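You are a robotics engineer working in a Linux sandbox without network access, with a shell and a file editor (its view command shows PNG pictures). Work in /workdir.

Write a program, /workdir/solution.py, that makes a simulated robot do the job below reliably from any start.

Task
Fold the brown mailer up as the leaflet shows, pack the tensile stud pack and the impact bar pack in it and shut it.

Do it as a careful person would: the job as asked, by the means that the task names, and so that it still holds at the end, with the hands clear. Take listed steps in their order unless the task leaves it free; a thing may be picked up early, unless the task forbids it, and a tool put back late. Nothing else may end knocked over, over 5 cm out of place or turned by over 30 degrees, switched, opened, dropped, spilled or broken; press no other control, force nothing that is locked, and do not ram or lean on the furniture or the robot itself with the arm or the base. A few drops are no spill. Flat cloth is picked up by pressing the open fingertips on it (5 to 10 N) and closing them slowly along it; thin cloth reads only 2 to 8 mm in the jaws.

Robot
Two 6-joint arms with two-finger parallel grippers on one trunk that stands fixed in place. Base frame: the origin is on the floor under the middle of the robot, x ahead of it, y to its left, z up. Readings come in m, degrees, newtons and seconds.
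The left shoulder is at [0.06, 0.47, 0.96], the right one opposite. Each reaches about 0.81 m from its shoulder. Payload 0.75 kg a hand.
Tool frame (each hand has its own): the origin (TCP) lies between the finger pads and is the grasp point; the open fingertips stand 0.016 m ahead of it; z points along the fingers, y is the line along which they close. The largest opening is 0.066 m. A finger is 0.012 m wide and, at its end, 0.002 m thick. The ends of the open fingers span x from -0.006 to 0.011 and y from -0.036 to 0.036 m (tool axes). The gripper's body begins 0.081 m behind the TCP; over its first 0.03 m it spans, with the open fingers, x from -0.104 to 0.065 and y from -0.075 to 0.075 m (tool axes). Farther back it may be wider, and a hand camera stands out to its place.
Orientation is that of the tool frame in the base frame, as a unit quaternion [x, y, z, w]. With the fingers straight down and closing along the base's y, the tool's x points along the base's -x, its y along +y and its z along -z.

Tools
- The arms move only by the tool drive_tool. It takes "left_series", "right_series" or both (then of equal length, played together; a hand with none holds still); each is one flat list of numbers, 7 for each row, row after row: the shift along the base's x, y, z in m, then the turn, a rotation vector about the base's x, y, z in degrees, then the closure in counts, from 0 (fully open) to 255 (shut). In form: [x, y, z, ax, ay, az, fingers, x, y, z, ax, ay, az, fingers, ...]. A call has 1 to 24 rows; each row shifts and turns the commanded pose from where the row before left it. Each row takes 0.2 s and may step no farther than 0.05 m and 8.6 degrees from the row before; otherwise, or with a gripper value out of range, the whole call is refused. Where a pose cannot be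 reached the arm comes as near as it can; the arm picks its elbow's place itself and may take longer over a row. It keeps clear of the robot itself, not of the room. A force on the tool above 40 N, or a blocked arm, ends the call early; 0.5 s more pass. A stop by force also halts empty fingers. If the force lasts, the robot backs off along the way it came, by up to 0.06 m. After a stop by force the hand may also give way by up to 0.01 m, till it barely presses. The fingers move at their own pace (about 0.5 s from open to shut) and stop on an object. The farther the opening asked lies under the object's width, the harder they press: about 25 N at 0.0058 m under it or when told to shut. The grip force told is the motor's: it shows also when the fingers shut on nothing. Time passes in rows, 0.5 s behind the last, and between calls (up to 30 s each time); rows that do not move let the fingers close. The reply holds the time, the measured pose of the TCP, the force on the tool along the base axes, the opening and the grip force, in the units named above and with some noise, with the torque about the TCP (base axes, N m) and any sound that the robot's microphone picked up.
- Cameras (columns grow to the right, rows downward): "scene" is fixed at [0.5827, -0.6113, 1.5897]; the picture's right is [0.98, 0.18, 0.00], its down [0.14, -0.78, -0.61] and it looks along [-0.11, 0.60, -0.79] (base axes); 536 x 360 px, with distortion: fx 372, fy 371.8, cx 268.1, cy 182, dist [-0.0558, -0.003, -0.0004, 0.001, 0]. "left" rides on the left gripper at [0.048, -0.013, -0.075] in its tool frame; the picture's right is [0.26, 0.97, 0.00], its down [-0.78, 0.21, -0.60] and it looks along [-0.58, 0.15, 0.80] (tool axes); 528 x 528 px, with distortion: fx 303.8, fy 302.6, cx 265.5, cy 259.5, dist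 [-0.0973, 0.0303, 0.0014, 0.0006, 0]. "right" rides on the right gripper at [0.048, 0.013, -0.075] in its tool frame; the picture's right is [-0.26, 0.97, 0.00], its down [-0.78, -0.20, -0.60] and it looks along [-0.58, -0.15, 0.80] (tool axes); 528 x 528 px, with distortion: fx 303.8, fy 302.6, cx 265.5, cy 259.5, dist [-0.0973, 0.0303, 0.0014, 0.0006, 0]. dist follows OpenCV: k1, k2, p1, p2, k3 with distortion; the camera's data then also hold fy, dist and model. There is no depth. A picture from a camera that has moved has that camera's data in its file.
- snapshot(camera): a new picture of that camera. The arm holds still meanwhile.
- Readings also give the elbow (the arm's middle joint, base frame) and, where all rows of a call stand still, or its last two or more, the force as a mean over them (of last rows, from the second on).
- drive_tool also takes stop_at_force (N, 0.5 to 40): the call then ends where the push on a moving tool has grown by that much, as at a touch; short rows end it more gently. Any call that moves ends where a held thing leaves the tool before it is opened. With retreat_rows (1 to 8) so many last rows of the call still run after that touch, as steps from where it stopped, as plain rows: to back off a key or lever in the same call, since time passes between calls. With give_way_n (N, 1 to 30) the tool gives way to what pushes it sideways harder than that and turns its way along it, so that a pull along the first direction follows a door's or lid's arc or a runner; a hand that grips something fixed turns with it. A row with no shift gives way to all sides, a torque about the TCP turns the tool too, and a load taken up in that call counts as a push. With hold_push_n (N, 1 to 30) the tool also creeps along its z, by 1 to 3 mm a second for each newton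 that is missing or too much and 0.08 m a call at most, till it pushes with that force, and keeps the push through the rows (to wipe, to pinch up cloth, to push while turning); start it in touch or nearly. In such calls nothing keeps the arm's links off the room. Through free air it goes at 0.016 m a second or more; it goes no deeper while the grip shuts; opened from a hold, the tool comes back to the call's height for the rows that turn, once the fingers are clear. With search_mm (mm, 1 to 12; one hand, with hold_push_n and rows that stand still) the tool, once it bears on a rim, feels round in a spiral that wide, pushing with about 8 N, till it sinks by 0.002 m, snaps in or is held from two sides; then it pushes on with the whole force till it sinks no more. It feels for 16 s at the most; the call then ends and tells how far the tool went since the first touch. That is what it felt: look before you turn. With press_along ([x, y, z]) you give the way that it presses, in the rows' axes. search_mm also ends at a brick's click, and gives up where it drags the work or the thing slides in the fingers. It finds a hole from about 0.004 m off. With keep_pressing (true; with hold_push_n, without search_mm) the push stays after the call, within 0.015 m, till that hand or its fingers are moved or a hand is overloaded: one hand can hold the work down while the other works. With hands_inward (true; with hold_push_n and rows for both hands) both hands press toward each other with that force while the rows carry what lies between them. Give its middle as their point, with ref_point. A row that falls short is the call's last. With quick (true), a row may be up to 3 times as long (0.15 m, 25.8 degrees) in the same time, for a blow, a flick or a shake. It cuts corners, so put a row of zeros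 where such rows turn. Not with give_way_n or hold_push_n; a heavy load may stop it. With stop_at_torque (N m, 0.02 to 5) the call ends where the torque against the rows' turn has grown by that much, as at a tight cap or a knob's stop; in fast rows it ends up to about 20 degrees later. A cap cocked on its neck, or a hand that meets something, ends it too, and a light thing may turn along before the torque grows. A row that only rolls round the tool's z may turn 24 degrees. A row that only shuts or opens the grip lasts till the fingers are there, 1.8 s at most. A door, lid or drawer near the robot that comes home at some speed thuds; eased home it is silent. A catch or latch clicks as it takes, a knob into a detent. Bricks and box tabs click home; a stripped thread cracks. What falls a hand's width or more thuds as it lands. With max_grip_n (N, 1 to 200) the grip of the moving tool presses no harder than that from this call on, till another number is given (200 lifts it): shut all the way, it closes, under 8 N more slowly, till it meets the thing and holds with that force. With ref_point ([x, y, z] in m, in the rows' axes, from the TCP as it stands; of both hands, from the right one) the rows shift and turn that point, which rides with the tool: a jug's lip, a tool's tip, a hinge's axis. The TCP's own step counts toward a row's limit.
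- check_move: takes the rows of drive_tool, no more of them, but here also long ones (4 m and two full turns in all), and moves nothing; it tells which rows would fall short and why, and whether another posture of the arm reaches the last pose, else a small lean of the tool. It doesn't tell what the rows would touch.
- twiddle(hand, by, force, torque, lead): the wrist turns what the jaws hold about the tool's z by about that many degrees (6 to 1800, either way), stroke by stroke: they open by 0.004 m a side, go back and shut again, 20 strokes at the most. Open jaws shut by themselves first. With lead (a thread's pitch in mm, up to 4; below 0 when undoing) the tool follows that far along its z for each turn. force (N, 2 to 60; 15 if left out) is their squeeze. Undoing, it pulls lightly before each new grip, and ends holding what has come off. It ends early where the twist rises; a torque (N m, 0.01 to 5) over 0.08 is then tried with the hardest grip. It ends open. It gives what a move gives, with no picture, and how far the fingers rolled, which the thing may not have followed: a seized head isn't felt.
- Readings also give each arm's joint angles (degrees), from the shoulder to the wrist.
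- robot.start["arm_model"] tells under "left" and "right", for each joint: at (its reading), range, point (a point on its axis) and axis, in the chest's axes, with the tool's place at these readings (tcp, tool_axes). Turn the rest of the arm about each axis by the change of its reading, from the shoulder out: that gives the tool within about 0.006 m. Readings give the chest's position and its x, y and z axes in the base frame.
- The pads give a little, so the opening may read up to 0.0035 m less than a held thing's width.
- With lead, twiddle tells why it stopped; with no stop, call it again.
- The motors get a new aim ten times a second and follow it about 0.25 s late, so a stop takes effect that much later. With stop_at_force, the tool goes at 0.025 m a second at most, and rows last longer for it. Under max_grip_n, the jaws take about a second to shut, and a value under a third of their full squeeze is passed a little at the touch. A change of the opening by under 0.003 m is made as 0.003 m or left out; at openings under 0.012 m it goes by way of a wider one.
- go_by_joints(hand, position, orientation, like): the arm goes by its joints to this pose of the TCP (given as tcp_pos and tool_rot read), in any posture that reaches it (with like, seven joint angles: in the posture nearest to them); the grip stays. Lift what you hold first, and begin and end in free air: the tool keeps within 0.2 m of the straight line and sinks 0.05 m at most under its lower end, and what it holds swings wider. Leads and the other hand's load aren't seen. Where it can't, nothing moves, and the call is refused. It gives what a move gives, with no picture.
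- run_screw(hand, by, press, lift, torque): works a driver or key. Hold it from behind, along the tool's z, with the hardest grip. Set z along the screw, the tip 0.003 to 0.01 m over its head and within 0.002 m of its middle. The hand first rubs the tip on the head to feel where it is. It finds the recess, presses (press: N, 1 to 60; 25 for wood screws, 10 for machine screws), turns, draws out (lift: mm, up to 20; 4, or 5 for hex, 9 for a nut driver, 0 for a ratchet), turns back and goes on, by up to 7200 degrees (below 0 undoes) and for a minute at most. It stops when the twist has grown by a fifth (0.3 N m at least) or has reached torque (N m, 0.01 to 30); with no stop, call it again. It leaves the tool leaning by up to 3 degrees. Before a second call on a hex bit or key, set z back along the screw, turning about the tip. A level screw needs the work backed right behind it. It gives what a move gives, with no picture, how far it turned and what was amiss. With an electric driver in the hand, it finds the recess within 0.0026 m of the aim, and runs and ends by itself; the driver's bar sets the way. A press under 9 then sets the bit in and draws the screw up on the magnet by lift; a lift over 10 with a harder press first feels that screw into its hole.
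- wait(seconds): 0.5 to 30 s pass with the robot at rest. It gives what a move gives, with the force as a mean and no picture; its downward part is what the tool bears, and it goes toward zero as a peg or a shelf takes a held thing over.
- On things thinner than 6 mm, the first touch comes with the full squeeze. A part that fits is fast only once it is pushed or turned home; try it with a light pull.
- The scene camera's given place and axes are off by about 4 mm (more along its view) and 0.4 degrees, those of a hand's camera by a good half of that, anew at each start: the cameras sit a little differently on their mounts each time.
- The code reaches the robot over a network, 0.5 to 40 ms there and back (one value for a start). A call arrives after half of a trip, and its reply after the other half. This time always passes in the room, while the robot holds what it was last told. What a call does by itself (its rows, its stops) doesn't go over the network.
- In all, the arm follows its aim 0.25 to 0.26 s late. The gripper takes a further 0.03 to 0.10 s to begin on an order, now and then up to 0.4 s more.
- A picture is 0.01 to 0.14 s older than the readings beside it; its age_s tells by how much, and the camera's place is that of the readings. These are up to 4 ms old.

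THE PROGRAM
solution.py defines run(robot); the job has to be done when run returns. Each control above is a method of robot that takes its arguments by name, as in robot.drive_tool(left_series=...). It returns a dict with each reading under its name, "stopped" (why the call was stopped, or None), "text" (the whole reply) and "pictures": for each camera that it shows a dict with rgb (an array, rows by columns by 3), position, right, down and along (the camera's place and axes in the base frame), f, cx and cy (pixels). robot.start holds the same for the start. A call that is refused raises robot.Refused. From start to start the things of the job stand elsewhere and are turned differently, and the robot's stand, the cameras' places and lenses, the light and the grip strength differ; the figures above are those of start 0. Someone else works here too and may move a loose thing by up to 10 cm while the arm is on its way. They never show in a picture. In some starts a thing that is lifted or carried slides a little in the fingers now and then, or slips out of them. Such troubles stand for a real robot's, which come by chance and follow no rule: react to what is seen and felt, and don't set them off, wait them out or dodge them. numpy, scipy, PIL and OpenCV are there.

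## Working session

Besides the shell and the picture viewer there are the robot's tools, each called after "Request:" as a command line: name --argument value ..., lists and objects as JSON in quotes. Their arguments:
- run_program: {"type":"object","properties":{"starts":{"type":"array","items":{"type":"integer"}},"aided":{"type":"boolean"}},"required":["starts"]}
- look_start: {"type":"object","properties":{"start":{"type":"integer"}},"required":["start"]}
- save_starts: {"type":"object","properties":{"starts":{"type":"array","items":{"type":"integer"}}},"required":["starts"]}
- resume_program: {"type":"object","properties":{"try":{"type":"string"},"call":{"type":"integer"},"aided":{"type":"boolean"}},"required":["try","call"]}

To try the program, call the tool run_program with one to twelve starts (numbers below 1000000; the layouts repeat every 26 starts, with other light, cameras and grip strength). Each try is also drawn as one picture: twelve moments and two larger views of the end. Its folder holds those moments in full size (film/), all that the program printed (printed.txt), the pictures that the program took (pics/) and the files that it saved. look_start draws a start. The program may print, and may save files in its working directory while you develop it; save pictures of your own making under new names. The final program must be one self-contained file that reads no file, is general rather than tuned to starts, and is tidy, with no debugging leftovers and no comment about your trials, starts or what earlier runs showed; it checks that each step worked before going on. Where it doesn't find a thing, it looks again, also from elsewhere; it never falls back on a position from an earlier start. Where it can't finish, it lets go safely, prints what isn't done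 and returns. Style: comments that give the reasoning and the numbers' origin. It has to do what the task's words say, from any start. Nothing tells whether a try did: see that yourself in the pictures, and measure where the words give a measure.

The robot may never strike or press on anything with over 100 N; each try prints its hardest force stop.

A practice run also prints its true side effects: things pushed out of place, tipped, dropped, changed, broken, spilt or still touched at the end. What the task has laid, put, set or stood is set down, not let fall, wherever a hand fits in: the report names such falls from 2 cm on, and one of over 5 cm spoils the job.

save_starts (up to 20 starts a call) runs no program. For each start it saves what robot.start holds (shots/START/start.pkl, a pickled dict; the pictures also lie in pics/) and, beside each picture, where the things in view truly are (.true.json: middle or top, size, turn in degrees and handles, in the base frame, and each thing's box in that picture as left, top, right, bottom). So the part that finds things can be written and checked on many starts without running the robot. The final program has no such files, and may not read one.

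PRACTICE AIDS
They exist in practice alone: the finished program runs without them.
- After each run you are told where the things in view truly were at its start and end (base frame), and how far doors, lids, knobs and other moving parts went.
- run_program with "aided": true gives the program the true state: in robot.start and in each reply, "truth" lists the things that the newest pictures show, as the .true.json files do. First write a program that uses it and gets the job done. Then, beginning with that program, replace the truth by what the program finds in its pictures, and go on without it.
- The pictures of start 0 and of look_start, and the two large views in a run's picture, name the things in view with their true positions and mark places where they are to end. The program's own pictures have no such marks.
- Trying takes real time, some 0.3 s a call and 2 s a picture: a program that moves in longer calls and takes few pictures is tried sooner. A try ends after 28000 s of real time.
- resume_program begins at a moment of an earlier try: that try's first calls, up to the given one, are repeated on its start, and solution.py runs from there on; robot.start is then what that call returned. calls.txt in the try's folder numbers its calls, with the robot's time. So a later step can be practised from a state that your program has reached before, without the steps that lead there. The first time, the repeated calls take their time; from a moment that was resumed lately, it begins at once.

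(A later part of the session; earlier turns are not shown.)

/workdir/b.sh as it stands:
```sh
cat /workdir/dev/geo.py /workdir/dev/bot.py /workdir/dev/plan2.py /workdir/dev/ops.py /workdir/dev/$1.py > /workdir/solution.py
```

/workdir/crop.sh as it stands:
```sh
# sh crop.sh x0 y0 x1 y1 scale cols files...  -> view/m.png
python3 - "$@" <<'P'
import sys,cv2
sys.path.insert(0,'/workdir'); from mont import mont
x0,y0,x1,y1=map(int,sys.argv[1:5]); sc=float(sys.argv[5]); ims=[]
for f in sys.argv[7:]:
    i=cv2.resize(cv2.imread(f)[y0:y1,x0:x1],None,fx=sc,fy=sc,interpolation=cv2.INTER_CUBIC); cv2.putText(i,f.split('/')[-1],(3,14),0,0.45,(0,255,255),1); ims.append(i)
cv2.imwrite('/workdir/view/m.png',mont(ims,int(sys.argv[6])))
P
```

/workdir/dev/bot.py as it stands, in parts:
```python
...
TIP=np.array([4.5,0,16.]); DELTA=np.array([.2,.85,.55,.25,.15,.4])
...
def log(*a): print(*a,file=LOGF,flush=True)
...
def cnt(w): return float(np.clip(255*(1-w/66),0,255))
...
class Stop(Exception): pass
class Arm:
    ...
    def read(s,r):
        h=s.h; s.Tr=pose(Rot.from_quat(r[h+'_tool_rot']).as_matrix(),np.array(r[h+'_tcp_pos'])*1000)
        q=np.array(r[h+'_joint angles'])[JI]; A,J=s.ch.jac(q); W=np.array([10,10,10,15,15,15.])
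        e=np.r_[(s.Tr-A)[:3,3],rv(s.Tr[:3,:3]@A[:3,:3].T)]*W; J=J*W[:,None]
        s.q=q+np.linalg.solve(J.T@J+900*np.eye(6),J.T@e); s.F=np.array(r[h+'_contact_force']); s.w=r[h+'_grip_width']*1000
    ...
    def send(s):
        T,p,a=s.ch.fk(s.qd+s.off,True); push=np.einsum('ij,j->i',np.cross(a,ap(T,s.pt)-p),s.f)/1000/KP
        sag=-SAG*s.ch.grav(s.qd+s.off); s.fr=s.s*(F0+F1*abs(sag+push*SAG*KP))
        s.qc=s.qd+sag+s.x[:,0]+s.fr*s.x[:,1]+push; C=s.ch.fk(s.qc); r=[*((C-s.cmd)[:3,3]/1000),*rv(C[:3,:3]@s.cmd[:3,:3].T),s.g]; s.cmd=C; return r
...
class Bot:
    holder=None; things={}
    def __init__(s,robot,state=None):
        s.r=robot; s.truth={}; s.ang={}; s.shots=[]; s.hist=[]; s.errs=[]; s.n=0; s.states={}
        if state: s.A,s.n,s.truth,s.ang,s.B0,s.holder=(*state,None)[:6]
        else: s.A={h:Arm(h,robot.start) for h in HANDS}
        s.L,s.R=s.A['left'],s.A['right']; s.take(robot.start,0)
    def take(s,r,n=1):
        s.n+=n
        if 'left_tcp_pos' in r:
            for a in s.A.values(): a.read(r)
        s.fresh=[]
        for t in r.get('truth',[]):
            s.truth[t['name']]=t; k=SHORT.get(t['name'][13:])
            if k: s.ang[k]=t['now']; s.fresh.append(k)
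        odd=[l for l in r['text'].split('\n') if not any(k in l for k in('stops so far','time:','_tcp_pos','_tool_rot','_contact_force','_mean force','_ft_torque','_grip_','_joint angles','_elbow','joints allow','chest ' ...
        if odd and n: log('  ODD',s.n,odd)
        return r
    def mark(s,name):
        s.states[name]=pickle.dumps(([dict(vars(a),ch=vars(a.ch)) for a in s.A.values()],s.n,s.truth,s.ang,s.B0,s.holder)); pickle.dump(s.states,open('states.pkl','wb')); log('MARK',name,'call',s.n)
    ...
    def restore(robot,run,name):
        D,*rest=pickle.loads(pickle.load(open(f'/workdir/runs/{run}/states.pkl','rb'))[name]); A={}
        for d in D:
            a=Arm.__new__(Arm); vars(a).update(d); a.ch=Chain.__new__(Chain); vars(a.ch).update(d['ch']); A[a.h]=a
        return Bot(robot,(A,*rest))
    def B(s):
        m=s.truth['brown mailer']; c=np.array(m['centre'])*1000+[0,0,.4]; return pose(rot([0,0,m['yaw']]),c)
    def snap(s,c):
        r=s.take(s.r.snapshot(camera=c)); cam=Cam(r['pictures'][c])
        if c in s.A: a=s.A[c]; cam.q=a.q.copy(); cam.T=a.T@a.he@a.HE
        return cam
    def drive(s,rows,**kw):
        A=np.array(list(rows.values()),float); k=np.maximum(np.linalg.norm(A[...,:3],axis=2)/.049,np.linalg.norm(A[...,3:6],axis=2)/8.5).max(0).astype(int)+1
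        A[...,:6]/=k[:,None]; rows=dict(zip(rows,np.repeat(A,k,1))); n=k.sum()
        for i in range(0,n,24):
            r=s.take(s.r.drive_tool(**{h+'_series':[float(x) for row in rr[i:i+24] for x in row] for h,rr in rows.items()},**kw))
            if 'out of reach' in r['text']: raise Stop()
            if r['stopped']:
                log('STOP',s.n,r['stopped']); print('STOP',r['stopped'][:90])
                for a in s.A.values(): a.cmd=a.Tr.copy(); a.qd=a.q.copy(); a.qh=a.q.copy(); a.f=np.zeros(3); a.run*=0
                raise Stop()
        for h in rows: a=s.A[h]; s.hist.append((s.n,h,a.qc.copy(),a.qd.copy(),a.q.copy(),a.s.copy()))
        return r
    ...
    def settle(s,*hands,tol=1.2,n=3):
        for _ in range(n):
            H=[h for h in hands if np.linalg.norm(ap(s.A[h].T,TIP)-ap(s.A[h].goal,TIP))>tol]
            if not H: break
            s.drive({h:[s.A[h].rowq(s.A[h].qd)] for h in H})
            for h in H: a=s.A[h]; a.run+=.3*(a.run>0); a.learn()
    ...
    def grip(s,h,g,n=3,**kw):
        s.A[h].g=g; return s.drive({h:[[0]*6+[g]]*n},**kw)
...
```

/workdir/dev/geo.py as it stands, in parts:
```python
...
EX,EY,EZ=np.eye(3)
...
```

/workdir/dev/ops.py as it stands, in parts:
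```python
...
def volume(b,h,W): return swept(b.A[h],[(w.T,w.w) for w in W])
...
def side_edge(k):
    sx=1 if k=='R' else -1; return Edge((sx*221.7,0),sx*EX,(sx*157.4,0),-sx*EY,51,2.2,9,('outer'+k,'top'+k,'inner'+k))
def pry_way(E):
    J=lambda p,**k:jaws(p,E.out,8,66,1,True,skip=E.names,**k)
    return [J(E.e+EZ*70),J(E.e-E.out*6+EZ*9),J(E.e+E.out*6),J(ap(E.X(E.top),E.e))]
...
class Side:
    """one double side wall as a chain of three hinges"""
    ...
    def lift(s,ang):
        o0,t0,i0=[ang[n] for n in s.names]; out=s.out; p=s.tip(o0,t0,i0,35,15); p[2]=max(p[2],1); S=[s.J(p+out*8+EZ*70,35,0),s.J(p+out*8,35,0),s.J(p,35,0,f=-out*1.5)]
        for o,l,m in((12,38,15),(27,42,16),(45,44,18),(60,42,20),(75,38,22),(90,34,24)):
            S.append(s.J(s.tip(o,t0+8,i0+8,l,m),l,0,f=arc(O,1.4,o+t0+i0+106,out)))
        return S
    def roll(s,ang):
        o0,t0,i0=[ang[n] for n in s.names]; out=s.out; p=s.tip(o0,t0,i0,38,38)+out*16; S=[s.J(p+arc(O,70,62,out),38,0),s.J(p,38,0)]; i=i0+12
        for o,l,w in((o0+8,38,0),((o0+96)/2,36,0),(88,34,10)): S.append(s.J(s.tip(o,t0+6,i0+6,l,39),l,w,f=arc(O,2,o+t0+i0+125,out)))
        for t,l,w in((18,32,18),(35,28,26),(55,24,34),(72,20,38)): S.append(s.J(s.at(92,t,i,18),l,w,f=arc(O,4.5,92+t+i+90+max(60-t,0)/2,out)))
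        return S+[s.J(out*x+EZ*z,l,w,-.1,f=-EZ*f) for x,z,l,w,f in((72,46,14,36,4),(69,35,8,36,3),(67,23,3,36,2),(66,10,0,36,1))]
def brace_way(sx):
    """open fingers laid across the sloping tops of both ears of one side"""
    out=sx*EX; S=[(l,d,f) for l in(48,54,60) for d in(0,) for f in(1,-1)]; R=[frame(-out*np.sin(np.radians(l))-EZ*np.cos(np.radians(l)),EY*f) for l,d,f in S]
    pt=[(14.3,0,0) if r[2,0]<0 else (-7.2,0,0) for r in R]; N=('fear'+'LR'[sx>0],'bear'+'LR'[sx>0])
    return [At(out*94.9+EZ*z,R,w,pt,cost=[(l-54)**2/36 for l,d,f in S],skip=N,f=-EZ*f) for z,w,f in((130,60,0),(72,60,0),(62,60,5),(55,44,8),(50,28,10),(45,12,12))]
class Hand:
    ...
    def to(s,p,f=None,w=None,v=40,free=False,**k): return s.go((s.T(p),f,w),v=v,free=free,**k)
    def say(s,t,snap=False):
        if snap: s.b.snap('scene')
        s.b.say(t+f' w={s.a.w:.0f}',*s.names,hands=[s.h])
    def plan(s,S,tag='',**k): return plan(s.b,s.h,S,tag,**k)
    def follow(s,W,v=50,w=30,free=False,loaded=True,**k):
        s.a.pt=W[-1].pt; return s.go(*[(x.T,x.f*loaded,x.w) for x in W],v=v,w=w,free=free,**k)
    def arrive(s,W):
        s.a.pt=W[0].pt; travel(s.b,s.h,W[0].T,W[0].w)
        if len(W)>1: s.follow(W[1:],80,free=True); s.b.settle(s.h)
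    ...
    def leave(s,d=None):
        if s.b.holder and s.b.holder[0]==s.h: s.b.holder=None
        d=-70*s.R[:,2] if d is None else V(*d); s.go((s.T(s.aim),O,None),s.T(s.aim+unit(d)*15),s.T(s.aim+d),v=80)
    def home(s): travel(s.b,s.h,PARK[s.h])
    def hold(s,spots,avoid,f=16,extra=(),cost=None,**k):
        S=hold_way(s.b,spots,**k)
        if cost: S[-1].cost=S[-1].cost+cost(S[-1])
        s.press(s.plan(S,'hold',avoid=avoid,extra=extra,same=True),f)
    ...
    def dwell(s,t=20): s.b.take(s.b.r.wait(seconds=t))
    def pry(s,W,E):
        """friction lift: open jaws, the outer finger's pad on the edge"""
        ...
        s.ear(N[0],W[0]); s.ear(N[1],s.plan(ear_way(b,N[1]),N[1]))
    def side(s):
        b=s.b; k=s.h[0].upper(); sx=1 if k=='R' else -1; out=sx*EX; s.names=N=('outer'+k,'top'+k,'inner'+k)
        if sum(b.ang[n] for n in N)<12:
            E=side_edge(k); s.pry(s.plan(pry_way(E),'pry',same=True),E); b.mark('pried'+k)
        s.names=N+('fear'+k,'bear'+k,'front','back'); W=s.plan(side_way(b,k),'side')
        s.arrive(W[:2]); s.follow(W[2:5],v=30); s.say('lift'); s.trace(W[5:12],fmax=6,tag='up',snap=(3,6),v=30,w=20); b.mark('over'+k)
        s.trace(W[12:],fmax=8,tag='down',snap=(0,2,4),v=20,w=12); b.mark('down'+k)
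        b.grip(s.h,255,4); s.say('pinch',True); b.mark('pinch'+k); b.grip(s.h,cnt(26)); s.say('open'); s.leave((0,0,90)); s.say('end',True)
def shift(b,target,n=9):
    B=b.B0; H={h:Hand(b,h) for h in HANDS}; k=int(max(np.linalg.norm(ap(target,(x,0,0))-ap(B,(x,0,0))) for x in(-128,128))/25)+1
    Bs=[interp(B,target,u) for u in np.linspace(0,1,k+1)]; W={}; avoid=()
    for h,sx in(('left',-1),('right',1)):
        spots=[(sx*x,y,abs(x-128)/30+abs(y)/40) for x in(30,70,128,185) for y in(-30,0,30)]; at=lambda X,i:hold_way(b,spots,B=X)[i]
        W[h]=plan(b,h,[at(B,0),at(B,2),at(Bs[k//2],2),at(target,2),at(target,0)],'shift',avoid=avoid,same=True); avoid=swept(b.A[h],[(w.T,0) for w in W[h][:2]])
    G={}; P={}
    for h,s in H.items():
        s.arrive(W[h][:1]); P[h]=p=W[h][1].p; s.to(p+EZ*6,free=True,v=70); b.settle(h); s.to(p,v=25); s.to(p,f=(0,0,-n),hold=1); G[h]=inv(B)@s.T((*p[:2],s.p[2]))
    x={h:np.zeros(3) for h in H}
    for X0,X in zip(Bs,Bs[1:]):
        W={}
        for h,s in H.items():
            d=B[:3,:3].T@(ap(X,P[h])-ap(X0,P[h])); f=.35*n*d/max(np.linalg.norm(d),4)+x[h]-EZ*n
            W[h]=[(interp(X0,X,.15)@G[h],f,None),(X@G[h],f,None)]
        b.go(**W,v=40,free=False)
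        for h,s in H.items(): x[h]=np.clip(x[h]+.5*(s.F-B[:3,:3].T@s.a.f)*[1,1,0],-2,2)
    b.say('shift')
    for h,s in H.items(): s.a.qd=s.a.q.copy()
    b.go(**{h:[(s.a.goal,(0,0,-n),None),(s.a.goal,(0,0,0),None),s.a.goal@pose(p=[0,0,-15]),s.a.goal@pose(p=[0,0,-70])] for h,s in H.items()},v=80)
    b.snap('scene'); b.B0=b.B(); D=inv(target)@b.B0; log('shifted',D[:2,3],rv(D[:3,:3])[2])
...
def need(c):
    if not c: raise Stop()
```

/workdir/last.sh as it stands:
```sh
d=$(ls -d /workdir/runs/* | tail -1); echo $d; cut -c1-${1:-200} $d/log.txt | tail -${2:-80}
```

Request:
resume_program --try "063_start4" --call 265 --aided true

```text
start 4: the program ran to its end; ended at 635 s after 11 calls; force stops 0; side effects: none; picture: runs/067_start4/film.png
truly, at the start (base frame, m): brown mailer middle [0.371, 0.027, 0.741], turned -53.0 degrees; tensile stud pack middle [0.647, -0.148, 0.756], turned -17.0 degrees; brown mailer inside top [0.375, 0.029, 0.743], turned -53.0 degrees; impact bar pack middle [0.62, -0.24, 0.756], turned -17.0 degrees; brown mailer left outer wall middle [0.294, 0.129, 0.741], turned to 0.0 degrees (shut 90.0, open 0.0); brown mailer left wall top middle [0.274, 0.155, 0.741], turned to 0.0 degrees (shut 90.0, open 0.0); brown mailer left front ear middle [0.226, 0.07, 0.741], turned to -0.0 degrees (shut 90.0, open 0.0); brown mailer left inner wall middle [0.255, 0.181, 0.741], turned to 0.0 degrees (shut 90.0, open 0.0); brown mailer left back ear middle [0.369, 0.179, 0.741], turned to 0.0 degrees (shut 90.0, open 0.0); brown mailer front wall middle [0.299, -0.028, 0.741], turned to 0.0 degrees (shut 90.0, open 0.0); brown mailer back wall middle [0.444, 0.082, 0.741], turned to -0.0 degrees (shut 90.0,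 open 0.0); brown mailer left lid wing middle [0.451, 0.223, 0.741], turned to 0.0 degrees (shut 90.0, open 0.0); brown mailer lid middle [0.515, 0.136, 0.741], turned to -0.0 degrees (shut 90.0, open 0.0); brown mailer right outer wall middle [0.449, -0.075, 0.741], turned to 0.0 degrees (shut 90.0, open 0.0); brown mailer right front ear middle [0.374, -0.125, 0.741], turned to -0.0 degrees (shut 90.0, open 0.0); brown mailer right back ear middle [0.517, -0.016, 0.741], turned to 0.0 degrees (shut 90.0, open 0.0)
truly, at the end (base frame, m): brown mailer middle [0.371, 0.053, 0.741], turned -86.0 degrees; tensile stud pack middle [0.647, -0.148, 0.756], turned -17.0 degrees; brown mailer inside top [0.375, 0.053, 0.743], turned -86.0 degrees; impact bar pack middle [0.62, -0.24, 0.756], turned -17.0 degrees; brown mailer right outer wall middle [0.377, -0.045, 0.771], turned to 89.4 degrees (shut 90.0, open 0.0); brown mailer right inner wall middle [0.377, -0.036, 0.774], turned to 102.5 degrees (shut 90.0, open 0.0); brown mailer right wall top middle [0.377, -0.042, 0.802], turned to 71.4 degrees (shut 90.0, open 0.0); brown mailer right back ear middle [0.411, -0.04, 0.769], turned to 89.5 degrees (shut 90.0, open 0.0); brown mailer right front ear middle [0.342, -0.044, 0.771], turned to 89.5 degrees (shut 90.0, open 0.0); brown mailer left front ear middle [0.33, 0.145, 0.771], turned to 91.0 degrees (shut 90.0, open 0.0); brown mailer left back ear middle [0.399, 0.149, 0.769], turned to 90.6 degrees (shut 90.0, open 0.0); brown mailer left outer wall middle [0.363, 0.181, 0.742], turned to 0.3 degrees (shut 90.0, open 0.0); brown mailer left wall top middle [0.361, 0.213, 0.742], turned to 0.1 degrees (shut 90.0, open 0.0); brown mailer left lid wing middle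 [0.451, 0.167, 0.856], turned to 1.3 degrees (shut 90.0, open 0.0); brown mailer front wall middle [0.309, 0.049, 0.771], turned to 88.3 degrees (shut 90.0, open 0.0); brown mailer back wall middle [0.432, 0.057, 0.771], turned to 90.5 degrees (shut 90.0, open 0.0)
truly, parts that move: brown mailer left outer wall turns from 90 (shut) to 0 (open) degrees: 0 at the start, 0 to 0.4 on the way, 0.3 at the end; brown mailer left wall top turns from 90 (shut) to 0 (open) degrees: 0 at the start, 0 to 0.1 on the way, 0.1 at the end; brown mailer left front ear turns from 90 (shut) to 0 (open) degrees: -0 at the start, -0 to 96.4 on the way, 91 at the end; brown mailer left inner wall turns from 90 (shut) to 0 (open) degrees: 0 at the start, 0 to 0 on the way, -0 at the end; brown mailer left back ear turns from 90 (shut) to 0 (open) degrees: 0 at the start, 0 to 99 on the way, 90.6 at the end; brown mailer front wall turns from 90 (shut) to 0 (open) degrees: 0 at the start, 0 to 88.9 on the way, 88.3 at the end; brown mailer back wall turns from 90 (shut) to 0 (open) degrees: -0 at the start, -0 to 90.8 on the way, 90.5 at the end; brown mailer left lid wing turns from 90 (shut) to 0 (open) degrees: 0 at the start, 0 to 1.3 on the way, 1.3 at the end
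STOP stopped in row 3 (right hand): the held thing left the tool; the commanded pose is now the
```

```bash
cd /workdir; sh last.sh 230 100; ls runs/067*/pics/*.png
```

```text
/workdir/runs/067_start4
plan roll right 17 {'body': 8}
268 arrived w=0 r tip [181.2  -1.2  56.9] err [ 0.1 -1.2  0.1] P [ 0.3 -0.   0.2] raw 15 7 box [ 0.  0. -0.] -87.0 0 outerR=40.5 topR=3.1 innerR=17.8 front=87.9 back=89.7
269 top w=34 r tip [73.7 -0.2 64.9] err [ 1.  -0.2 -0.2] P [ 2.7 -2.2  2.5] raw 13 11 box [ 0.  0. -0.] -87.0 0 outerR=90.4 topR=56.4 innerR=38.0 front=87.9? back=89.7
270 roll w=37 r tip [73.9 -0.5 57. ] err [ 2.  -0.5 -0.9] P [-2.9  2.9 -6.4] raw 15 9 box [ 0.  0. -0.] -87.0 0 outerR=89.3 topR=79.0 innerR=36.5 front=88.0 back=89.7
271 roll w=37 r tip [71.2 -0.8 46.5] err [-0.8 -0.8  0.5] P [-2.8  2.6 -7.2] raw 15 9 box [ 0.  0. -0.] -87.0 0 outerR=87.1 topR=88.5 innerR=39.1 front=88.0 back=89.7
272 roll w=37 r tip [68.3 -0.6 36. ] err [-0.7 -0.6  1. ] P [-1.4  1.5 -5.5] raw 15 10 box [ 0.  0. -0.] -87.0 0 outerR=88.5 topR=98.1 innerR=39.4 front=88.0 back=89.8
273 roll w=37 r tip [64.9 -0.8 24.6] err [-2.1 -0.8  1.6] P [-1.1  1.5 -5.3] raw 14 12 box [ 0.  0. -0.] -87.0 0 outerR=88.6 topR=98.2 innerR=46.4 front=88.0 back=89.8
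274 roll w=37 r tip [64.1 -0.8 11.8] err [-1.9 -0.8  1.8] P [-0.5  1.  -4.1] raw 14 11 box [ 0.  0. -0.] -87.0 0 outerR=88.8 topR=98.2 innerR=53.5 front=88.0 back=89.8
MARK down call 274
275 half w=22 r tip [87.   0.2 13.3] err [-5.   0.2  3.3] P [ 0.4  0.7 -3.4] raw 13 15 box [-2.  0.  1.] -87.0 0 outerR=88.9 topR=84.6 innerR=81.3 front=88.9 back=90.8
  ODD 276 ['stopped in row 3 (right hand): the held thing left the tool; the commanded pose is now the measured one']
STOP 276 stopped in row 3 (right hand): the held thing left the tool; the commanded pose is now the measured one
STOPPED
runs/067_start4/pics/317_left.png
runs/067_start4/pics/320_scene.png
```

```bash
cd /workdir; cat > dev/e39.py <<'P'
def main(robot):
    log(robot.start['text']); b=Bot.restore(robot,'067_start4','down'); b.B0=b.B(); L,s=Hand(b,'left'),Hand(b,'right'); b.things={}; D=Side('R'); N=D.names
    for a in b.A.values(): a.cmd=a.Tr.copy(); a.qd=a.q.copy(); a.qh=a.q.copy(); a.f=np.zeros(3); a.run*=0
    s.names=N+('front','back'); s.a.pt=TIP; s.a.g=cnt(20); s.say('start'); b.snap('left'); s.dwell(5); s.say('wait')
    for w in(17,14,11,8,20):
        b.grip(s.h,cnt(w),4); s.say('close'); b.snap('left')
    s.dwell(5); s.say('wait')
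P
sh b.sh e39
```

```text
(no output)
```

Request:
resume_program --try "067_start4" --call 276 --aided true

```text
start 4: the program ran to its end; ended at 645 s after 7 calls; force stops 0; side effects: sp mailer right side is still touched; picture: runs/068_start4/film.png
truly, at the start (base frame, m): brown mailer middle [0.371, 0.027, 0.741], turned -53.0 degrees; tensile stud pack middle [0.647, -0.148, 0.756], turned -17.0 degrees; brown mailer inside top [0.375, 0.029, 0.743], turned -53.0 degrees; impact bar pack middle [0.62, -0.24, 0.756], turned -17.0 degrees; brown mailer left outer wall middle [0.294, 0.129, 0.741], turned to 0.0 degrees (shut 90.0, open 0.0); brown mailer left wall top middle [0.274, 0.155, 0.741], turned to 0.0 degrees (shut 90.0, open 0.0); brown mailer left front ear middle [0.226, 0.07, 0.741], turned to -0.0 degrees (shut 90.0, open 0.0); brown mailer left inner wall middle [0.255, 0.181, 0.741], turned to 0.0 degrees (shut 90.0, open 0.0); brown mailer left back ear middle [0.369, 0.179, 0.741], turned to 0.0 degrees (shut 90.0, open 0.0); brown mailer front wall middle [0.299, -0.028, 0.741], turned to 0.0 degrees (shut 90.0, open 0.0); brown mailer back wall middle [0.444, 0.082, 0.741], turned to -0.0 degrees (shut 90.0, open 0.0); brown mailer left lid wing middle [0.451, 0.223, 0.741], turned to 0.0 degrees (shut 90.0, open 0.0); brown mailer lid middle [0.515, 0.136, 0.741], turned to -0.0 degrees (shut 90.0, open 0.0); brown mailer right outer wall middle [0.449, -0.075, 0.741], turned to 0.0 degrees (shut 90.0, open 0.0); brown mailer right front ear middle [0.374, -0.125, 0.741], turned to -0.0 degrees (shut 90.0, open 0.0); brown mailer right back ear middle [0.517, -0.016, 0.741], turned to 0.0 degrees (shut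 90.0, open 0.0)
truly, at the end (base frame, m): brown mailer middle [0.373, 0.055, 0.741], turned -87.0 degrees; tensile stud pack middle [0.647, -0.148, 0.756], turned -17.0 degrees; brown mailer inside top [0.377, 0.055, 0.743], turned -87.0 degrees; impact bar pack middle [0.62, -0.24, 0.756], turned -17.0 degrees; brown mailer right inner wall middle [0.377, -0.036, 0.773], turned to 101.5 degrees (shut 90.0, open 0.0); brown mailer right outer wall middle [0.378, -0.043, 0.771], turned to 89.7 degrees (shut 90.0, open 0.0); brown mailer right wall top middle [0.377, -0.04, 0.801], turned to 77.6 degrees (shut 90.0, open 0.0); brown mailer right back ear middle [0.411, -0.038, 0.77], turned to 89.6 degrees (shut 90.0, open 0.0); brown mailer right front ear middle [0.342, -0.042, 0.771], turned to 89.5 degrees (shut 90.0, open 0.0); brown mailer left front ear middle [0.333, 0.148, 0.771], turned to 90.8 degrees (shut 90.0, open 0.0); brown mailer left back ear middle [0.402, 0.151, 0.77], turned to 90.4 degrees (shut 90.0, open 0.0); brown mailer left outer wall middle [0.367, 0.183, 0.742], turned to 0.0 degrees (shut 90.0, open 0.0); brown mailer left wall top middle [0.365, 0.216, 0.742], turned to 0.1 degrees (shut 90.0, open 0.0); brown mailer front wall middle [0.31, 0.052, 0.771], turned to 87.5 degrees (shut 90.0, open 0.0); brown mailer back wall middle [0.434, 0.058, 0.771], turned to 90.1 degrees (shut 90.0, open 0.0); brown mailer left lid wing middle [0.455, 0.168, 0.856], turned to 1.2 degrees (shut 90.0, open 0.0)
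truly, parts that move: brown mailer left outer wall turns from 90 (shut) to 0 (open) degrees: 0 at the start, 0 to 0.4 on the way, 0 at the end; brown mailer left wall top turns from 90 (shut) to 0 (open) degrees: 0 at the start, 0 to 0.1 on the way, 0.1 at the end; brown mailer left front ear turns from 90 (shut) to 0 (open) degrees: -0 at the start, -0 to 96.4 on the way, 90.8 at the end; brown mailer left inner wall turns from 90 (shut) to 0 (open) degrees: 0 at the start, 0 to 0 on the way, -0 at the end; brown mailer left back ear turns from 90 (shut) to 0 (open) degrees: 0 at the start, 0 to 99 on the way, 90.4 at the end; brown mailer front wall turns from 90 (shut) to 0 (open) degrees: 0 at the start, 0 to 88.9 on the way, 87.5 at the end; brown mailer back wall turns from 90 (shut) to 0 (open) degrees: -0 at the start, -0 to 90.8 on the way, 90.1 at the end; brown mailer left lid wing turns from 90 (shut) to 0 (open) degrees: 0 at the start, 0 to 1.3 on the way, 1.2 at the end
STOP stopped in row 2 (right hand): the held thing left the tool; the commanded pose is now the
```

```bash
cd /workdir; sh last.sh 230 100; sh crop.sh 130 0 430 200 2 3 runs/068*/pics/*.png
```

```text
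/workdir/runs/068_start4
time: 634.8
left_tcp_pos: [0.3467, 0.1385, 0.7866]
left_tool_rot: [-0.618, 0.662, -0.306, -0.294]
left_contact_force: [-4.2, 4.2, 4.7]
left_ft_torque: [-0.09, 0.12, -0.03]
left_grip_width: 0.0116
left_grip_force: 0.1
left_joint angles: [31.7, 31.7, 0.0, 122.5, 96.7, 41.6, 31.1]
left_elbow: [0.2371, 0.361, 1.1841]
right_tcp_pos: [0.3713, -0.0292, 0.7723]
right_tool_rot: [-0.049, 0.983, 0.018, 0.175]
right_contact_force: [0.3, -0.4, 0.8]
right_ft_torque: [-0.11, 0.03, -0.04]
right_grip_width: 0.0196
right_grip_force: 0.1
right_joint angles: [60.5, 43.8, 0.0, 82.0, -23.1, 43.7, 70.1]
right_elbow: [0.1832, -0.2521, 1.135]
left joints allow a turn about the tool's z of: [200.0, -140.0]
chest position: [0.0001, -0.0, 0.96]
chest axes: [[1.0, 0.0, 0.0], [0.0, 1.0, 0.0], [0.0, 0.0, 1.0]]
stopped in row 3 (right hand): the held thing left the tool; the commanded pose is now the measured one
274 start w=20 r tip [93.6 -1.7 13.1] err [0. 0. 0.] P [0. 0. 0.] raw 8 1 box [-0.  0. -0.] -86.0 0 outerR=89.4 topR=71.4 innerR=102.5 front=88.3 back=90.5
276 wait w=20 r tip [93.4 -1.6 13.3] err [-0.2  0.1  0.2] P [ 0.1 -0.1  0. ] raw 6 1 box [-0.  0. -0.] -86.0 0 outerR=89.4 topR=71.4 innerR=102.5 front=88.3 back=90.5
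277 close w=17 r tip [93.6 -0.6 13.7] err [-0.   1.2  0.6] P [ 0.5 -0.6 -1.5] raw 6 2 box [-0.  0. -0.] -86.0 0 outerR=89.4 topR=71.4 innerR=102.5 front=88.3 back=90.5
279 close w=14 r tip [93.2 -0.7 13.6] err [-0.4  1.   0.4] P [ 1.  -0.9 -0.4] raw 5 3 box [-0.  0.  1.] -86.0 0 outerR=89.5 topR=71.3 innerR=102.6 front=88.3 back=90.5
  ODD 281 ['stopped in row 2 (right hand): the held thing left the tool; the commanded pose is now the measured one']
STOP 281 stopped in row 2 (right hand): the held thing left the tool; the commanded pose is now the measured one
STOPPED
```

View /workdir/view/m.png

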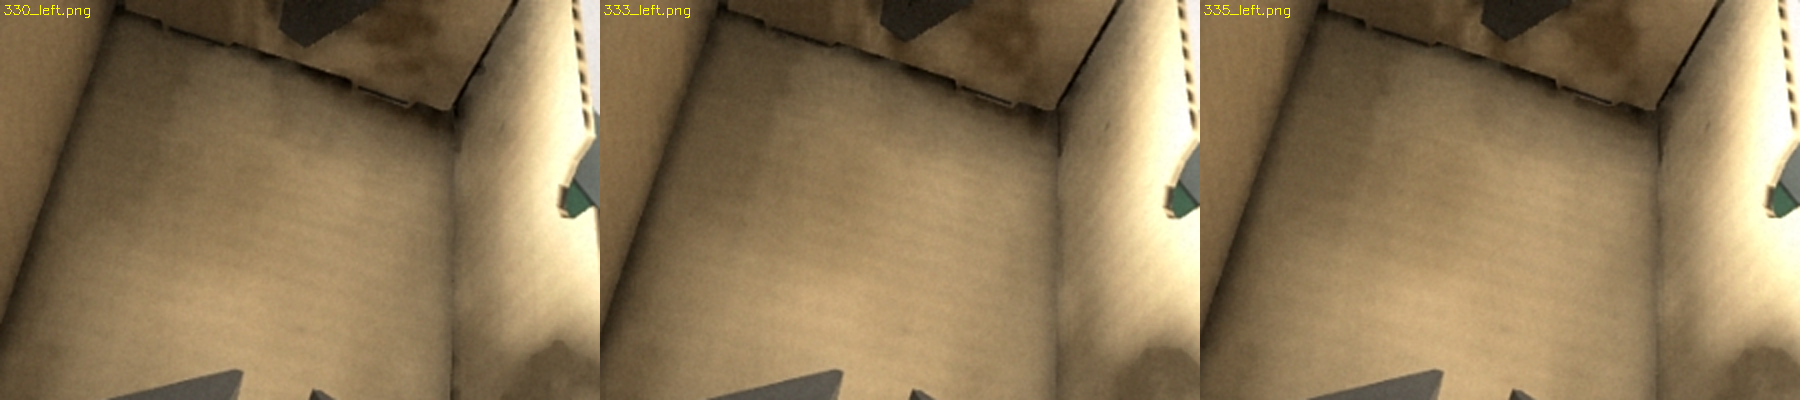

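```bash
cd /workdir; python3 - <<'P'
s=open('dev/bot.py').read()
s=s.replace("""a.f=np.zeros(3); a.run*=0
                raise Stop()""","""a.f=np.zeros(3); a.run*=0
                if 'held thing' in r['stopped']: s.lost=True; return r
                raise Stop()""").replace("; print('STOP',r['stopped'][:90])","")
open('dev/bot.py','w').write(s)
P
cat > dev/e39.py <<'P'
def main(robot):
    b=Bot.restore(robot,'067_start4','down'); b.n=281; b.B0=b.B(); L,s=Hand(b,'left'),Hand(b,'right'); b.things={}; D=Side('R'); N=D.names
    for a in b.A.values(): a.cmd=a.Tr.copy(); a.qd=a.q.copy(); a.qh=a.q.copy(); a.f=np.zeros(3); a.run*=0
    s.names=N+('front','back'); s.a.pt=TIP; s.say('start'); b.grip(s.h,cnt(36),4); s.say('open'); s.to(s.p+EZ*70,v=60,free=True); s.say('out'); b.snap('left'); b.mark('out')
    b.grip(s.h,255,4); s.to((94.5,0,68),free=True); b.settle(s.h); s.to((94.5,0,61),v=15)
    for f in(5,10,15): s.to((94.5,0,60),f=-EZ*f,hold=2); s.say('press')
    s.leave((0,0,50)); s.say('end'); b.snap('left'); s.dwell(10); s.say('wait'); s.home(); L.home(); b.snap('scene'); b.mark('sideR'); log(b.ang)
P
sh b.sh e39
```

```text
(no output)
```

Request:
resume_program --try "068_start4" --call 281 --aided true

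```text
start 4: the program ran to its end; ended at 677 s after 18 calls; force stops 0; side effects: none; picture: runs/069_start4/film.png
truly, at the start (base frame, m): brown mailer middle [0.371, 0.027, 0.741], turned -53.0 degrees; tensile stud pack middle [0.647, -0.148, 0.756], turned -17.0 degrees; brown mailer inside top [0.375, 0.029, 0.743], turned -53.0 degrees; impact bar pack middle [0.62, -0.24, 0.756], turned -17.0 degrees; brown mailer left outer wall middle [0.294, 0.129, 0.741], turned to 0.0 degrees (shut 90.0, open 0.0); brown mailer left wall top middle [0.274, 0.155, 0.741], turned to 0.0 degrees (shut 90.0, open 0.0); brown mailer left front ear middle [0.226, 0.07, 0.741], turned to -0.0 degrees (shut 90.0, open 0.0); brown mailer left inner wall middle [0.255, 0.181, 0.741], turned to 0.0 degrees (shut 90.0, open 0.0); brown mailer left back ear middle [0.369, 0.179, 0.741], turned to 0.0 degrees (shut 90.0, open 0.0); brown mailer front wall middle [0.299, -0.028, 0.741], turned to 0.0 degrees (shut 90.0, open 0.0); brown mailer back wall middle [0.444, 0.082, 0.741], turned to -0.0 degrees (shut 90.0, open 0.0); brown mailer left lid wing middle [0.451, 0.223, 0.741], turned to 0.0 degrees (shut 90.0, open 0.0); brown mailer lid middle [0.515, 0.136, 0.741], turned to -0.0 degrees (shut 90.0, open 0.0); brown mailer right outer wall middle [0.449, -0.075, 0.741], turned to 0.0 degrees (shut 90.0, open 0.0); brown mailer right front ear middle [0.374, -0.125, 0.741], turned to -0.0 degrees (shut 90.0, open 0.0); brown mailer right back ear middle [0.517, -0.016, 0.741], turned to 0.0 degrees (shut 90.0, open 0.0)
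truly, at the end (base frame, m): brown mailer middle [0.371, 0.052, 0.741], turned -86.0 degrees; tensile stud pack middle [0.647, -0.148, 0.756], turned -17.0 degrees; brown mailer inside top [0.375, 0.052, 0.743], turned -86.0 degrees; impact bar pack middle [0.62, -0.24, 0.756], turned -17.0 degrees; brown mailer left lid wing middle [0.451, 0.166, 0.856], turned to 1.2 degrees (shut 90.0, open 0.0); brown mailer left inner wall middle [0.359, 0.245, 0.742], turned to -0.0 degrees (shut 90.0, open 0.0); brown mailer left wall top middle [0.361, 0.212, 0.742], turned to 0.1 degrees (shut 90.0, open 0.0); brown mailer left front ear middle [0.33, 0.144, 0.771], turned to 90.9 degrees (shut 90.0, open 0.0); brown mailer tuck flap middle [0.495, 0.06, 0.932], turned to 0.0 degrees (shut 90.0, open 0.0); brown mailer left back ear middle [0.399, 0.148, 0.769], turned to 90.5 degrees (shut 90.0, open 0.0); brown mailer left outer wall middle [0.363, 0.18, 0.742], turned to 0.2 degrees (shut 90.0, open 0.0); brown mailer lid middle [0.458, 0.057, 0.855], turned to -26.2 degrees (shut 90.0, open 0.0); brown mailer right lid wing middle [0.465, -0.051, 0.856], turned to -0.0 degrees (shut 90.0, open 0.0); brown mailer right wall top middle [0.377, -0.044, 0.802], turned to 72.1 degrees (shut 90.0, open 0.0); brown mailer right front ear middle [0.342, -0.045, 0.771], turned to 89.5 degrees (shut 90.0, open 0.0); brown mailer right outer wall middle [0.377, -0.047, 0.771], turned to 89.4 degrees (shut 90.0, open 0.0)
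truly, parts that move: brown mailer left outer wall turns from 90 (shut) to 0 (open) degrees: 0 at the start, 0 to 0.3 on the way, 0.2 at the end; brown mailer left wall top turns from 90 (shut) to 0 (open) degrees: 0 at the start, 0 to 0.1 on the way, 0.1 at the end; brown mailer left front ear turns from 90 (shut) to 0 (open) degrees: -0 at the start, -0 to 91 on the way, 90.9 at the end; brown mailer left inner wall turns from 90 (shut) to 0 (open) degrees: 0 at the start, 0 to 0 on the way, -0 at the end; brown mailer left back ear turns from 90 (shut) to 0 (open) degrees: 0 at the start, 0 to 90.6 on the way, 90.5 at the end; brown mailer front wall turns from 90 (shut) to 0 (open) degrees: 0 at the start, 0 to 88.3 on the way, 87.7 at the end; brown mailer back wall turns from 90 (shut) to 0 (open) degrees: -0 at the start, -0 to 90.5 on the way, 90.5 at the end; brown mailer left lid wing turns from 90 (shut) to 0 (open) degrees: 0 at the start, 0 to 1.3 on the way, 1.2 at the end
```

```bash
cd /workdir; sh last.sh 230 100; sh crop.sh 130 0 430 200 2 3 runs/069*/pics/*left.png
```

```text
/workdir/runs/069_start4
281 start w=14 r tip [93.1 -0.8 12.7] err [0. 0. 0.] P [0. 0. 0.] raw 5 3 box [-0.  0. -0.] -86.0 0 outerR=89.5 topR=71.3 innerR=102.6 front=88.3 back=90.5
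282 open w=36 r tip [94.6 -1.6 12.5] err [ 1.5 -0.8 -0.1] P [-2.3  2.  -2.1] raw 4 7 box [-0.  0. -1.] -86.0 0 outerR=89.4 topR=71.4 innerR=102.6 front=88.3 back=90.5
resync right 12.8 1.1
283 out w=36 r tip [89.8  0.3 94.3] err [-4.8  1.9 11.7] P [-3.4  3.4 -6.1] raw 5 6 box [-0.  0. -1.] -86.0 0 outerR=89.4 topR=71.4 innerR=102.6 front=88.3 back=90.5
MARK out call 284
290 press w=0 r tip [93.7  1.1 63.3] err [-0.8  1.1  3.3] P [-0.3  0.3 -7.5] raw 4 12 box [ 0.  1. -1.] -86.0 0 outerR=89.4 topR=72.0 innerR=101.8 front=88.3? back=90.5
291 press w=0 r tip [93.7  1.1 63.3] err [-0.8  1.1  3.3] P [ -0.1   0.  -11.7] raw 3 13 box [ 0.  1. -1.] -86.0 0 outerR=89.4 topR=72.2 innerR=101.5 front=88.3? back=90.5
292 press w=0 r tip [93.7  1.1 63.2] err [-0.8  1.1  3.2] P [ -0.    0.  -16.7] raw 3 18 box [ 0.  1. -1.] -86.0 0 outerR=89.4 topR=72.5 innerR=101.1 front=88.3? back=90.5
293 end w=0 r tip [ 93.8   0.6 110.7] err [-0.7  0.6  0.7] P [ 0.4 -0.3 -0.4] raw 3 6 box [ 1. -0. -1.] -86.0 0 outerR=89.4 topR=72.1 innerR=101.3 front=88.3? back=90.5
295 wait w=0 r tip [ 92.2   0.9 114.4] err [-2.3  0.9  4.4] P [-0.3  0.6 -2.3] raw 2 5 box [ 1. -0. -1.] -86.0 0 outerR=89.4 topR=72.1 innerR=101.3 front=88.3? back=90.5
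resync left 9.3 1.2
MARK sideR call 299
{'outerL': 0.2, 'topL': 0.1, 'fearL': 90.9, 'innerL': -0.0, 'bearL': 90.5, 'front': 87.7, 'back': 90.5, 'wingL': 1.2, 'lid': -26.2, 'outerR': 89.4, 'fearR': 89.5, 'bearR': 89.5, 'innerR': 101.3, 'topR': 72.1, 'wingR': -0.0, 'tuck'
```

```bash
cd /workdir; tail -3 runs/068_start4/calls.txt; sed -i 's/b.n=281/b.n=283/' dev/e39.py; sh b.sh e39
```

```text
281 643.1 s drive_tool
282 643.2 s snapshot
283 644.7 s drive_tool
```

Request:
resume_program --try "068_start4" --call 283 --aided true

```text
start 4: the program ran to its end; ended at 675 s after 15 calls; force stops 0; side effects: none; picture: runs/070_start4/film.png
truly, at the start (base frame, m): brown mailer middle [0.371, 0.027, 0.741], turned -53.0 degrees; tensile stud pack middle [0.647, -0.148, 0.756], turned -17.0 degrees; brown mailer inside top [0.375, 0.029, 0.743], turned -53.0 degrees; impact bar pack middle [0.62, -0.24, 0.756], turned -17.0 degrees; brown mailer left outer wall middle [0.294, 0.129, 0.741], turned to 0.0 degrees (shut 90.0, open 0.0); brown mailer left wall top middle [0.274, 0.155, 0.741], turned to 0.0 degrees (shut 90.0, open 0.0); brown mailer left front ear middle [0.226, 0.07, 0.741], turned to -0.0 degrees (shut 90.0, open 0.0); brown mailer left inner wall middle [0.255, 0.181, 0.741], turned to 0.0 degrees (shut 90.0, open 0.0); brown mailer left back ear middle [0.369, 0.179, 0.741], turned to 0.0 degrees (shut 90.0, open 0.0); brown mailer front wall middle [0.299, -0.028, 0.741], turned to 0.0 degrees (shut 90.0, open 0.0); brown mailer back wall middle [0.444, 0.082, 0.741], turned to -0.0 degrees (shut 90.0, open 0.0); brown mailer left lid wing middle [0.451, 0.223, 0.741], turned to 0.0 degrees (shut 90.0, open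 0.0); brown mailer lid middle [0.515, 0.136, 0.741], turned to -0.0 degrees (shut 90.0, open 0.0); brown mailer right outer wall middle [0.449, -0.075, 0.741], turned to 0.0 degrees (shut 90.0, open 0.0); brown mailer right front ear middle [0.374, -0.125, 0.741], turned to -0.0 degrees (shut 90.0, open 0.0); brown mailer right back ear middle [0.517, -0.016, 0.741], turned to 0.0 degrees (shut 90.0, open 0.0)
truly, at the end (base frame, m): brown mailer middle [0.373, 0.054, 0.742], turned -87.0 degrees; tensile stud pack middle [0.647, -0.148, 0.756], turned -17.0 degrees; brown mailer inside top [0.377, 0.054, 0.743], turned -87.0 degrees; impact bar pack middle [0.62, -0.24, 0.756], turned -17.0 degrees; brown mailer left lid wing middle [0.455, 0.167, 0.856], turned to 1.2 degrees (shut 90.0, open 0.0); brown mailer left inner wall middle [0.364, 0.247, 0.742], turned to -0.0 degrees (shut 90.0, open 0.0); brown mailer left front ear middle [0.333, 0.147, 0.771], turned to 90.8 degrees (shut 90.0, open 0.0); brown mailer left wall top middle [0.365, 0.215, 0.742], turned to 0.1 degrees (shut 90.0, open 0.0); brown mailer tuck flap middle [0.498, 0.06, 0.931], turned to 0.0 degrees (shut 90.0, open 0.0); brown mailer left back ear middle [0.402, 0.15, 0.77], turned to 90.4 degrees (shut 90.0, open 0.0); brown mailer left outer wall middle [0.367, 0.182, 0.742], turned to -0.0 degrees (shut 90.0, open 0.0); brown mailer lid middle [0.46, 0.058, 0.854], turned to -26.2 degrees (shut 90.0, open 0.0); brown mailer right lid wing middle [0.466, -0.051, 0.856], turned to -0.0 degrees (shut 90.0, open 0.0); brown mailer right wall top middle [0.377, -0.041, 0.8], turned to 91.5 degrees (shut 90.0, open 0.0); brown mailer right front ear middle [0.342, -0.043, 0.771], turned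 to 89.5 degrees (shut 90.0, open 0.0); brown mailer front wall middle [0.31, 0.051, 0.771], turned to 88.0 degrees (shut 90.0, open 0.0)
truly, parts that move: brown mailer left outer wall turns from 90 (shut) to 0 (open) degrees: 0 at the start, 0 to 0.3 on the way, -0 at the end; brown mailer left wall top turns from 90 (shut) to 0 (open) degrees: 0 at the start, 0 to 0.1 on the way, 0.1 at the end; brown mailer left front ear turns from 90 (shut) to 0 (open) degrees: -0 at the start, -0 to 91 on the way, 90.8 at the end; brown mailer left inner wall turns from 90 (shut) to 0 (open) degrees: 0 at the start, 0 to 0 on the way, -0 at the end; brown mailer left back ear turns from 90 (shut) to 0 (open) degrees: 0 at the start, 0 to 90.5 on the way, 90.4 at the end; brown mailer front wall turns from 90 (shut) to 0 (open) degrees: 0 at the start, 0 to 88.3 on the way, 88 at the end; brown mailer back wall turns from 90 (shut) to 0 (open) degrees: -0 at the start, -0 to 90.5 on the way, 90.1 at the end; brown mailer left lid wing turns from 90 (shut) to 0 (open) degrees: 0 at the start, 0 to 1.3 on the way, 1.2 at the end
```

```bash
cd /workdir; sh last.sh 230 100; sh crop.sh 130 0 430 200 2 3 runs/070*/pics/*left.png
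```

```text
/workdir/runs/070_start4
283 start w=11 r tip [94.4 -1.2 13.8] err [0. 0. 0.] P [0. 0. 0.] raw 1 2 box [ 0.  0. -0.] -87.0 0 outerR=89.7 topR=77.6 innerR=101.6 front=87.5 back=90.1
284 open w=36 r tip [94.5 -0.3 14.1] err [0.1 1.  0.3] P [ 0.5 -0.5 -1.7] raw 1 5 box [ 0.  0. -0.] -87.0 0 outerR=89.6 topR=77.8 innerR=101.4 front=87.5 back=90.1
resync right 13.1 1.5
285 out w=36 r tip [90.6  3.6 96. ] err [-3.9  3.9 11.9] P [-1.   0.6 -3.6] raw 0 6 box [ 0.  0. -0.] -87.0 0 outerR=89.6 topR=77.8 innerR=101.4 front=87.5 back=90.1
MARK out call 286
  ODD 289 ['heard: click, click']
290 press w=0 r tip [92.6 -0.3 63.5] err [-1.9 -0.3  3.5] P [-1.5  1.7 -7.7] raw 2 13 box [ 0.  0. -0.] -87.0 0 outerR=89.6 topR=80.9 innerR=98.3 front=88.0 back=90.1
291 press w=0 r tip [92.6 -0.3 62.8] err [-1.9 -0.3  2.8] P [ -1.3   1.5 -12.4] raw 1 15 box [0. 0. 1.] -87.0 0 outerR=89.5 topR=85.0 innerR=94.2 front=88.0 back=90.1
292 press w=0 r tip [92.4 -0.3 62.3] err [-2.1 -0.3  2.3] P [ -0.7   1.  -15.5] raw 1 16 box [0. 0. 1.] -87.0 0 outerR=89.5 topR=91.3 innerR=88.0 front=88.0 back=90.1
293 end w=0 r tip [ 94.1  -0.1 110.4] err [-0.4 -0.1  0.4] P [-1.6  1.6 -3.3] raw 1 6 box [ 1. -0.  1.] -87.0 0 outerR=89.5 topR=91.5 innerR=87.8 front=88.0 back=90.1
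295 wait w=0 r tip [ 92.9   1.3 113.9] err [-1.6  1.3  3.9] P [-2.2  2.  -4.3] raw 1 5 box [ 1. -0.  1.] -87.0 0 outerR=89.5 topR=91.5 innerR=87.8 front=88.0 back=90.1
resync left 10.0 1.7
MARK sideR call 298
{'outerL': -0.0, 'topL': 0.1, 'fearL': 90.8, 'innerL': -0.0, 'bearL': 90.4, 'front': 88.0, 'back': 90.1, 'wingL': 1.2, 'lid': -26.2, 'outerR': 89.5, 'fearR': 89.5, 'bearR': 89.5, 'innerR': 87.8, 'topR': 91.5, 'wingR': -0.0, 'tuck'
```

```bash
cd /workdir
python3 - <<'P'
s=open('dev/bot.py').read()
s=s.replace("""                for a in s.A.values(): a.cmd=a.Tr.copy(); a.qd=a.q.copy(); a.qh=a.q.copy(); a.f=np.zeros(3); a.run*=0
                if 'held thing' in r['stopped']: s.lost=True; return r
                raise Stop()""","""                if 'held thing' in r['stopped']:
                    for h in rows: a=s.A[h]; a.qd=a.q.copy(); a.qh=a.q.copy(); a.run*=0; a.send()
                    return r
                for a in s.A.values(): a.cmd=a.Tr.copy(); a.qd=a.q.copy(); a.qh=a.q.copy(); a.f=np.zeros(3); a.run*=0
                raise Stop()""")
s=s.replace("        if odd and n:","        s.clicks+=sum(l.count('click') for l in r['text'].split('\\n') if l.startswith('heard'))\n        if odd and n:").replace("holder=None; things={}","holder=None; things={}; clicks=0")
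open('dev/bot.py','w').write(s)
s=open('dev/ops.py').read()
a=s.index("    def side(s):"); z=s.index("def shift(")
s=s[:a]+'''    def side(s,brace):
        b=s.b; D=Side(s.h[0].upper()); o=s.other; out=D.out; s.names=D.names+('front','back'); E=side_edge(D.k)
        P=s.plan(pry_way(E),'pry',same=True,avoid=()); W=s.plan(D.lift(dict(zip(D.names,(0,2,16)))),'lift',avoid=())
        if not brace: W+=s.plan(D.roll(dict(zip(D.names,(42,3,18)))),'roll',avoid=())
        o.hold([(-D.sx*x,0,x/30) for x in(0,25,50,65)],volume(b,s.h,P+W),18)
        need(s.pry(P,E)); W=s.plan(D.lift(b.ang),'lift'); s.arrive(W[:2]); s.follow(W[2:],v=50); s.say('lift'); s.follow(W[-2:-6:-1],loaded=False,v=60); s.leave((30*D.sx,0,60)); s.say('rest',True)
        if brace:
            o.leave(); W=o.plan(brace_way(-D.sx),'brace',same=True); o.arrive(W[:2]); o.follow(W[2:],v=12,hold=2); s.say('braced',True)
        b.mark('up'+D.k); W=s.plan(D.roll(b.ang),'roll'); s.arrive(W[:2]); s.follow(W[2:-5],v=35,w=15); s.say('top'); s.follow(W[-5:],v=25,w=15); s.say('down')
        s.a.pt=TIP; s.to(out*85+EZ*11,f=O,w=32,v=20); o.leave((0,0,40)); b.mark('half'+D.k); b.clicks=0
        for k in range(3):
            s.to(out*92+EZ*11,f=O,w=20,v=20,hold=2); s.say('half')
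            for _ in range(3):
                if not s.to(out*95+EZ*11,w=5,v=20,hold=5)['stopped']: break
            s.say('shut'); b.grip(s.h,cnt(38),4); s.to(s.p+EZ*70,v=60,free=True); s.say('out'); b.grip(s.h,255,4)
            s.to(out*94.5+EZ*68,free=True); b.settle(s.h); s.to(out*94.5+EZ*61,v=15); s.to(out*94.5+EZ*60.5,f=-EZ*9,hold=3); s.say('press'); s.leave((0,0,30))
            if b.clicks: break
            s.to(out*88+EZ*80,w=40); s.to(out*88+EZ*11)
        s.say('end',True); s.home(); o.home()
'''+s[z:]
open('dev/ops.py','w').write(s)
P
cat > dev/e39.py <<'P'
def main(robot):
    b=Bot.restore(robot,'070_start4','sideR'); b.B0=b.B(); L,R=Hand(b,'left'),Hand(b,'right'); b.things={}
    L.side(False); b.snap('scene'); b.mark('sides'); log(b.ang)
P
sh b.sh e39
```

```text
(no output)
```

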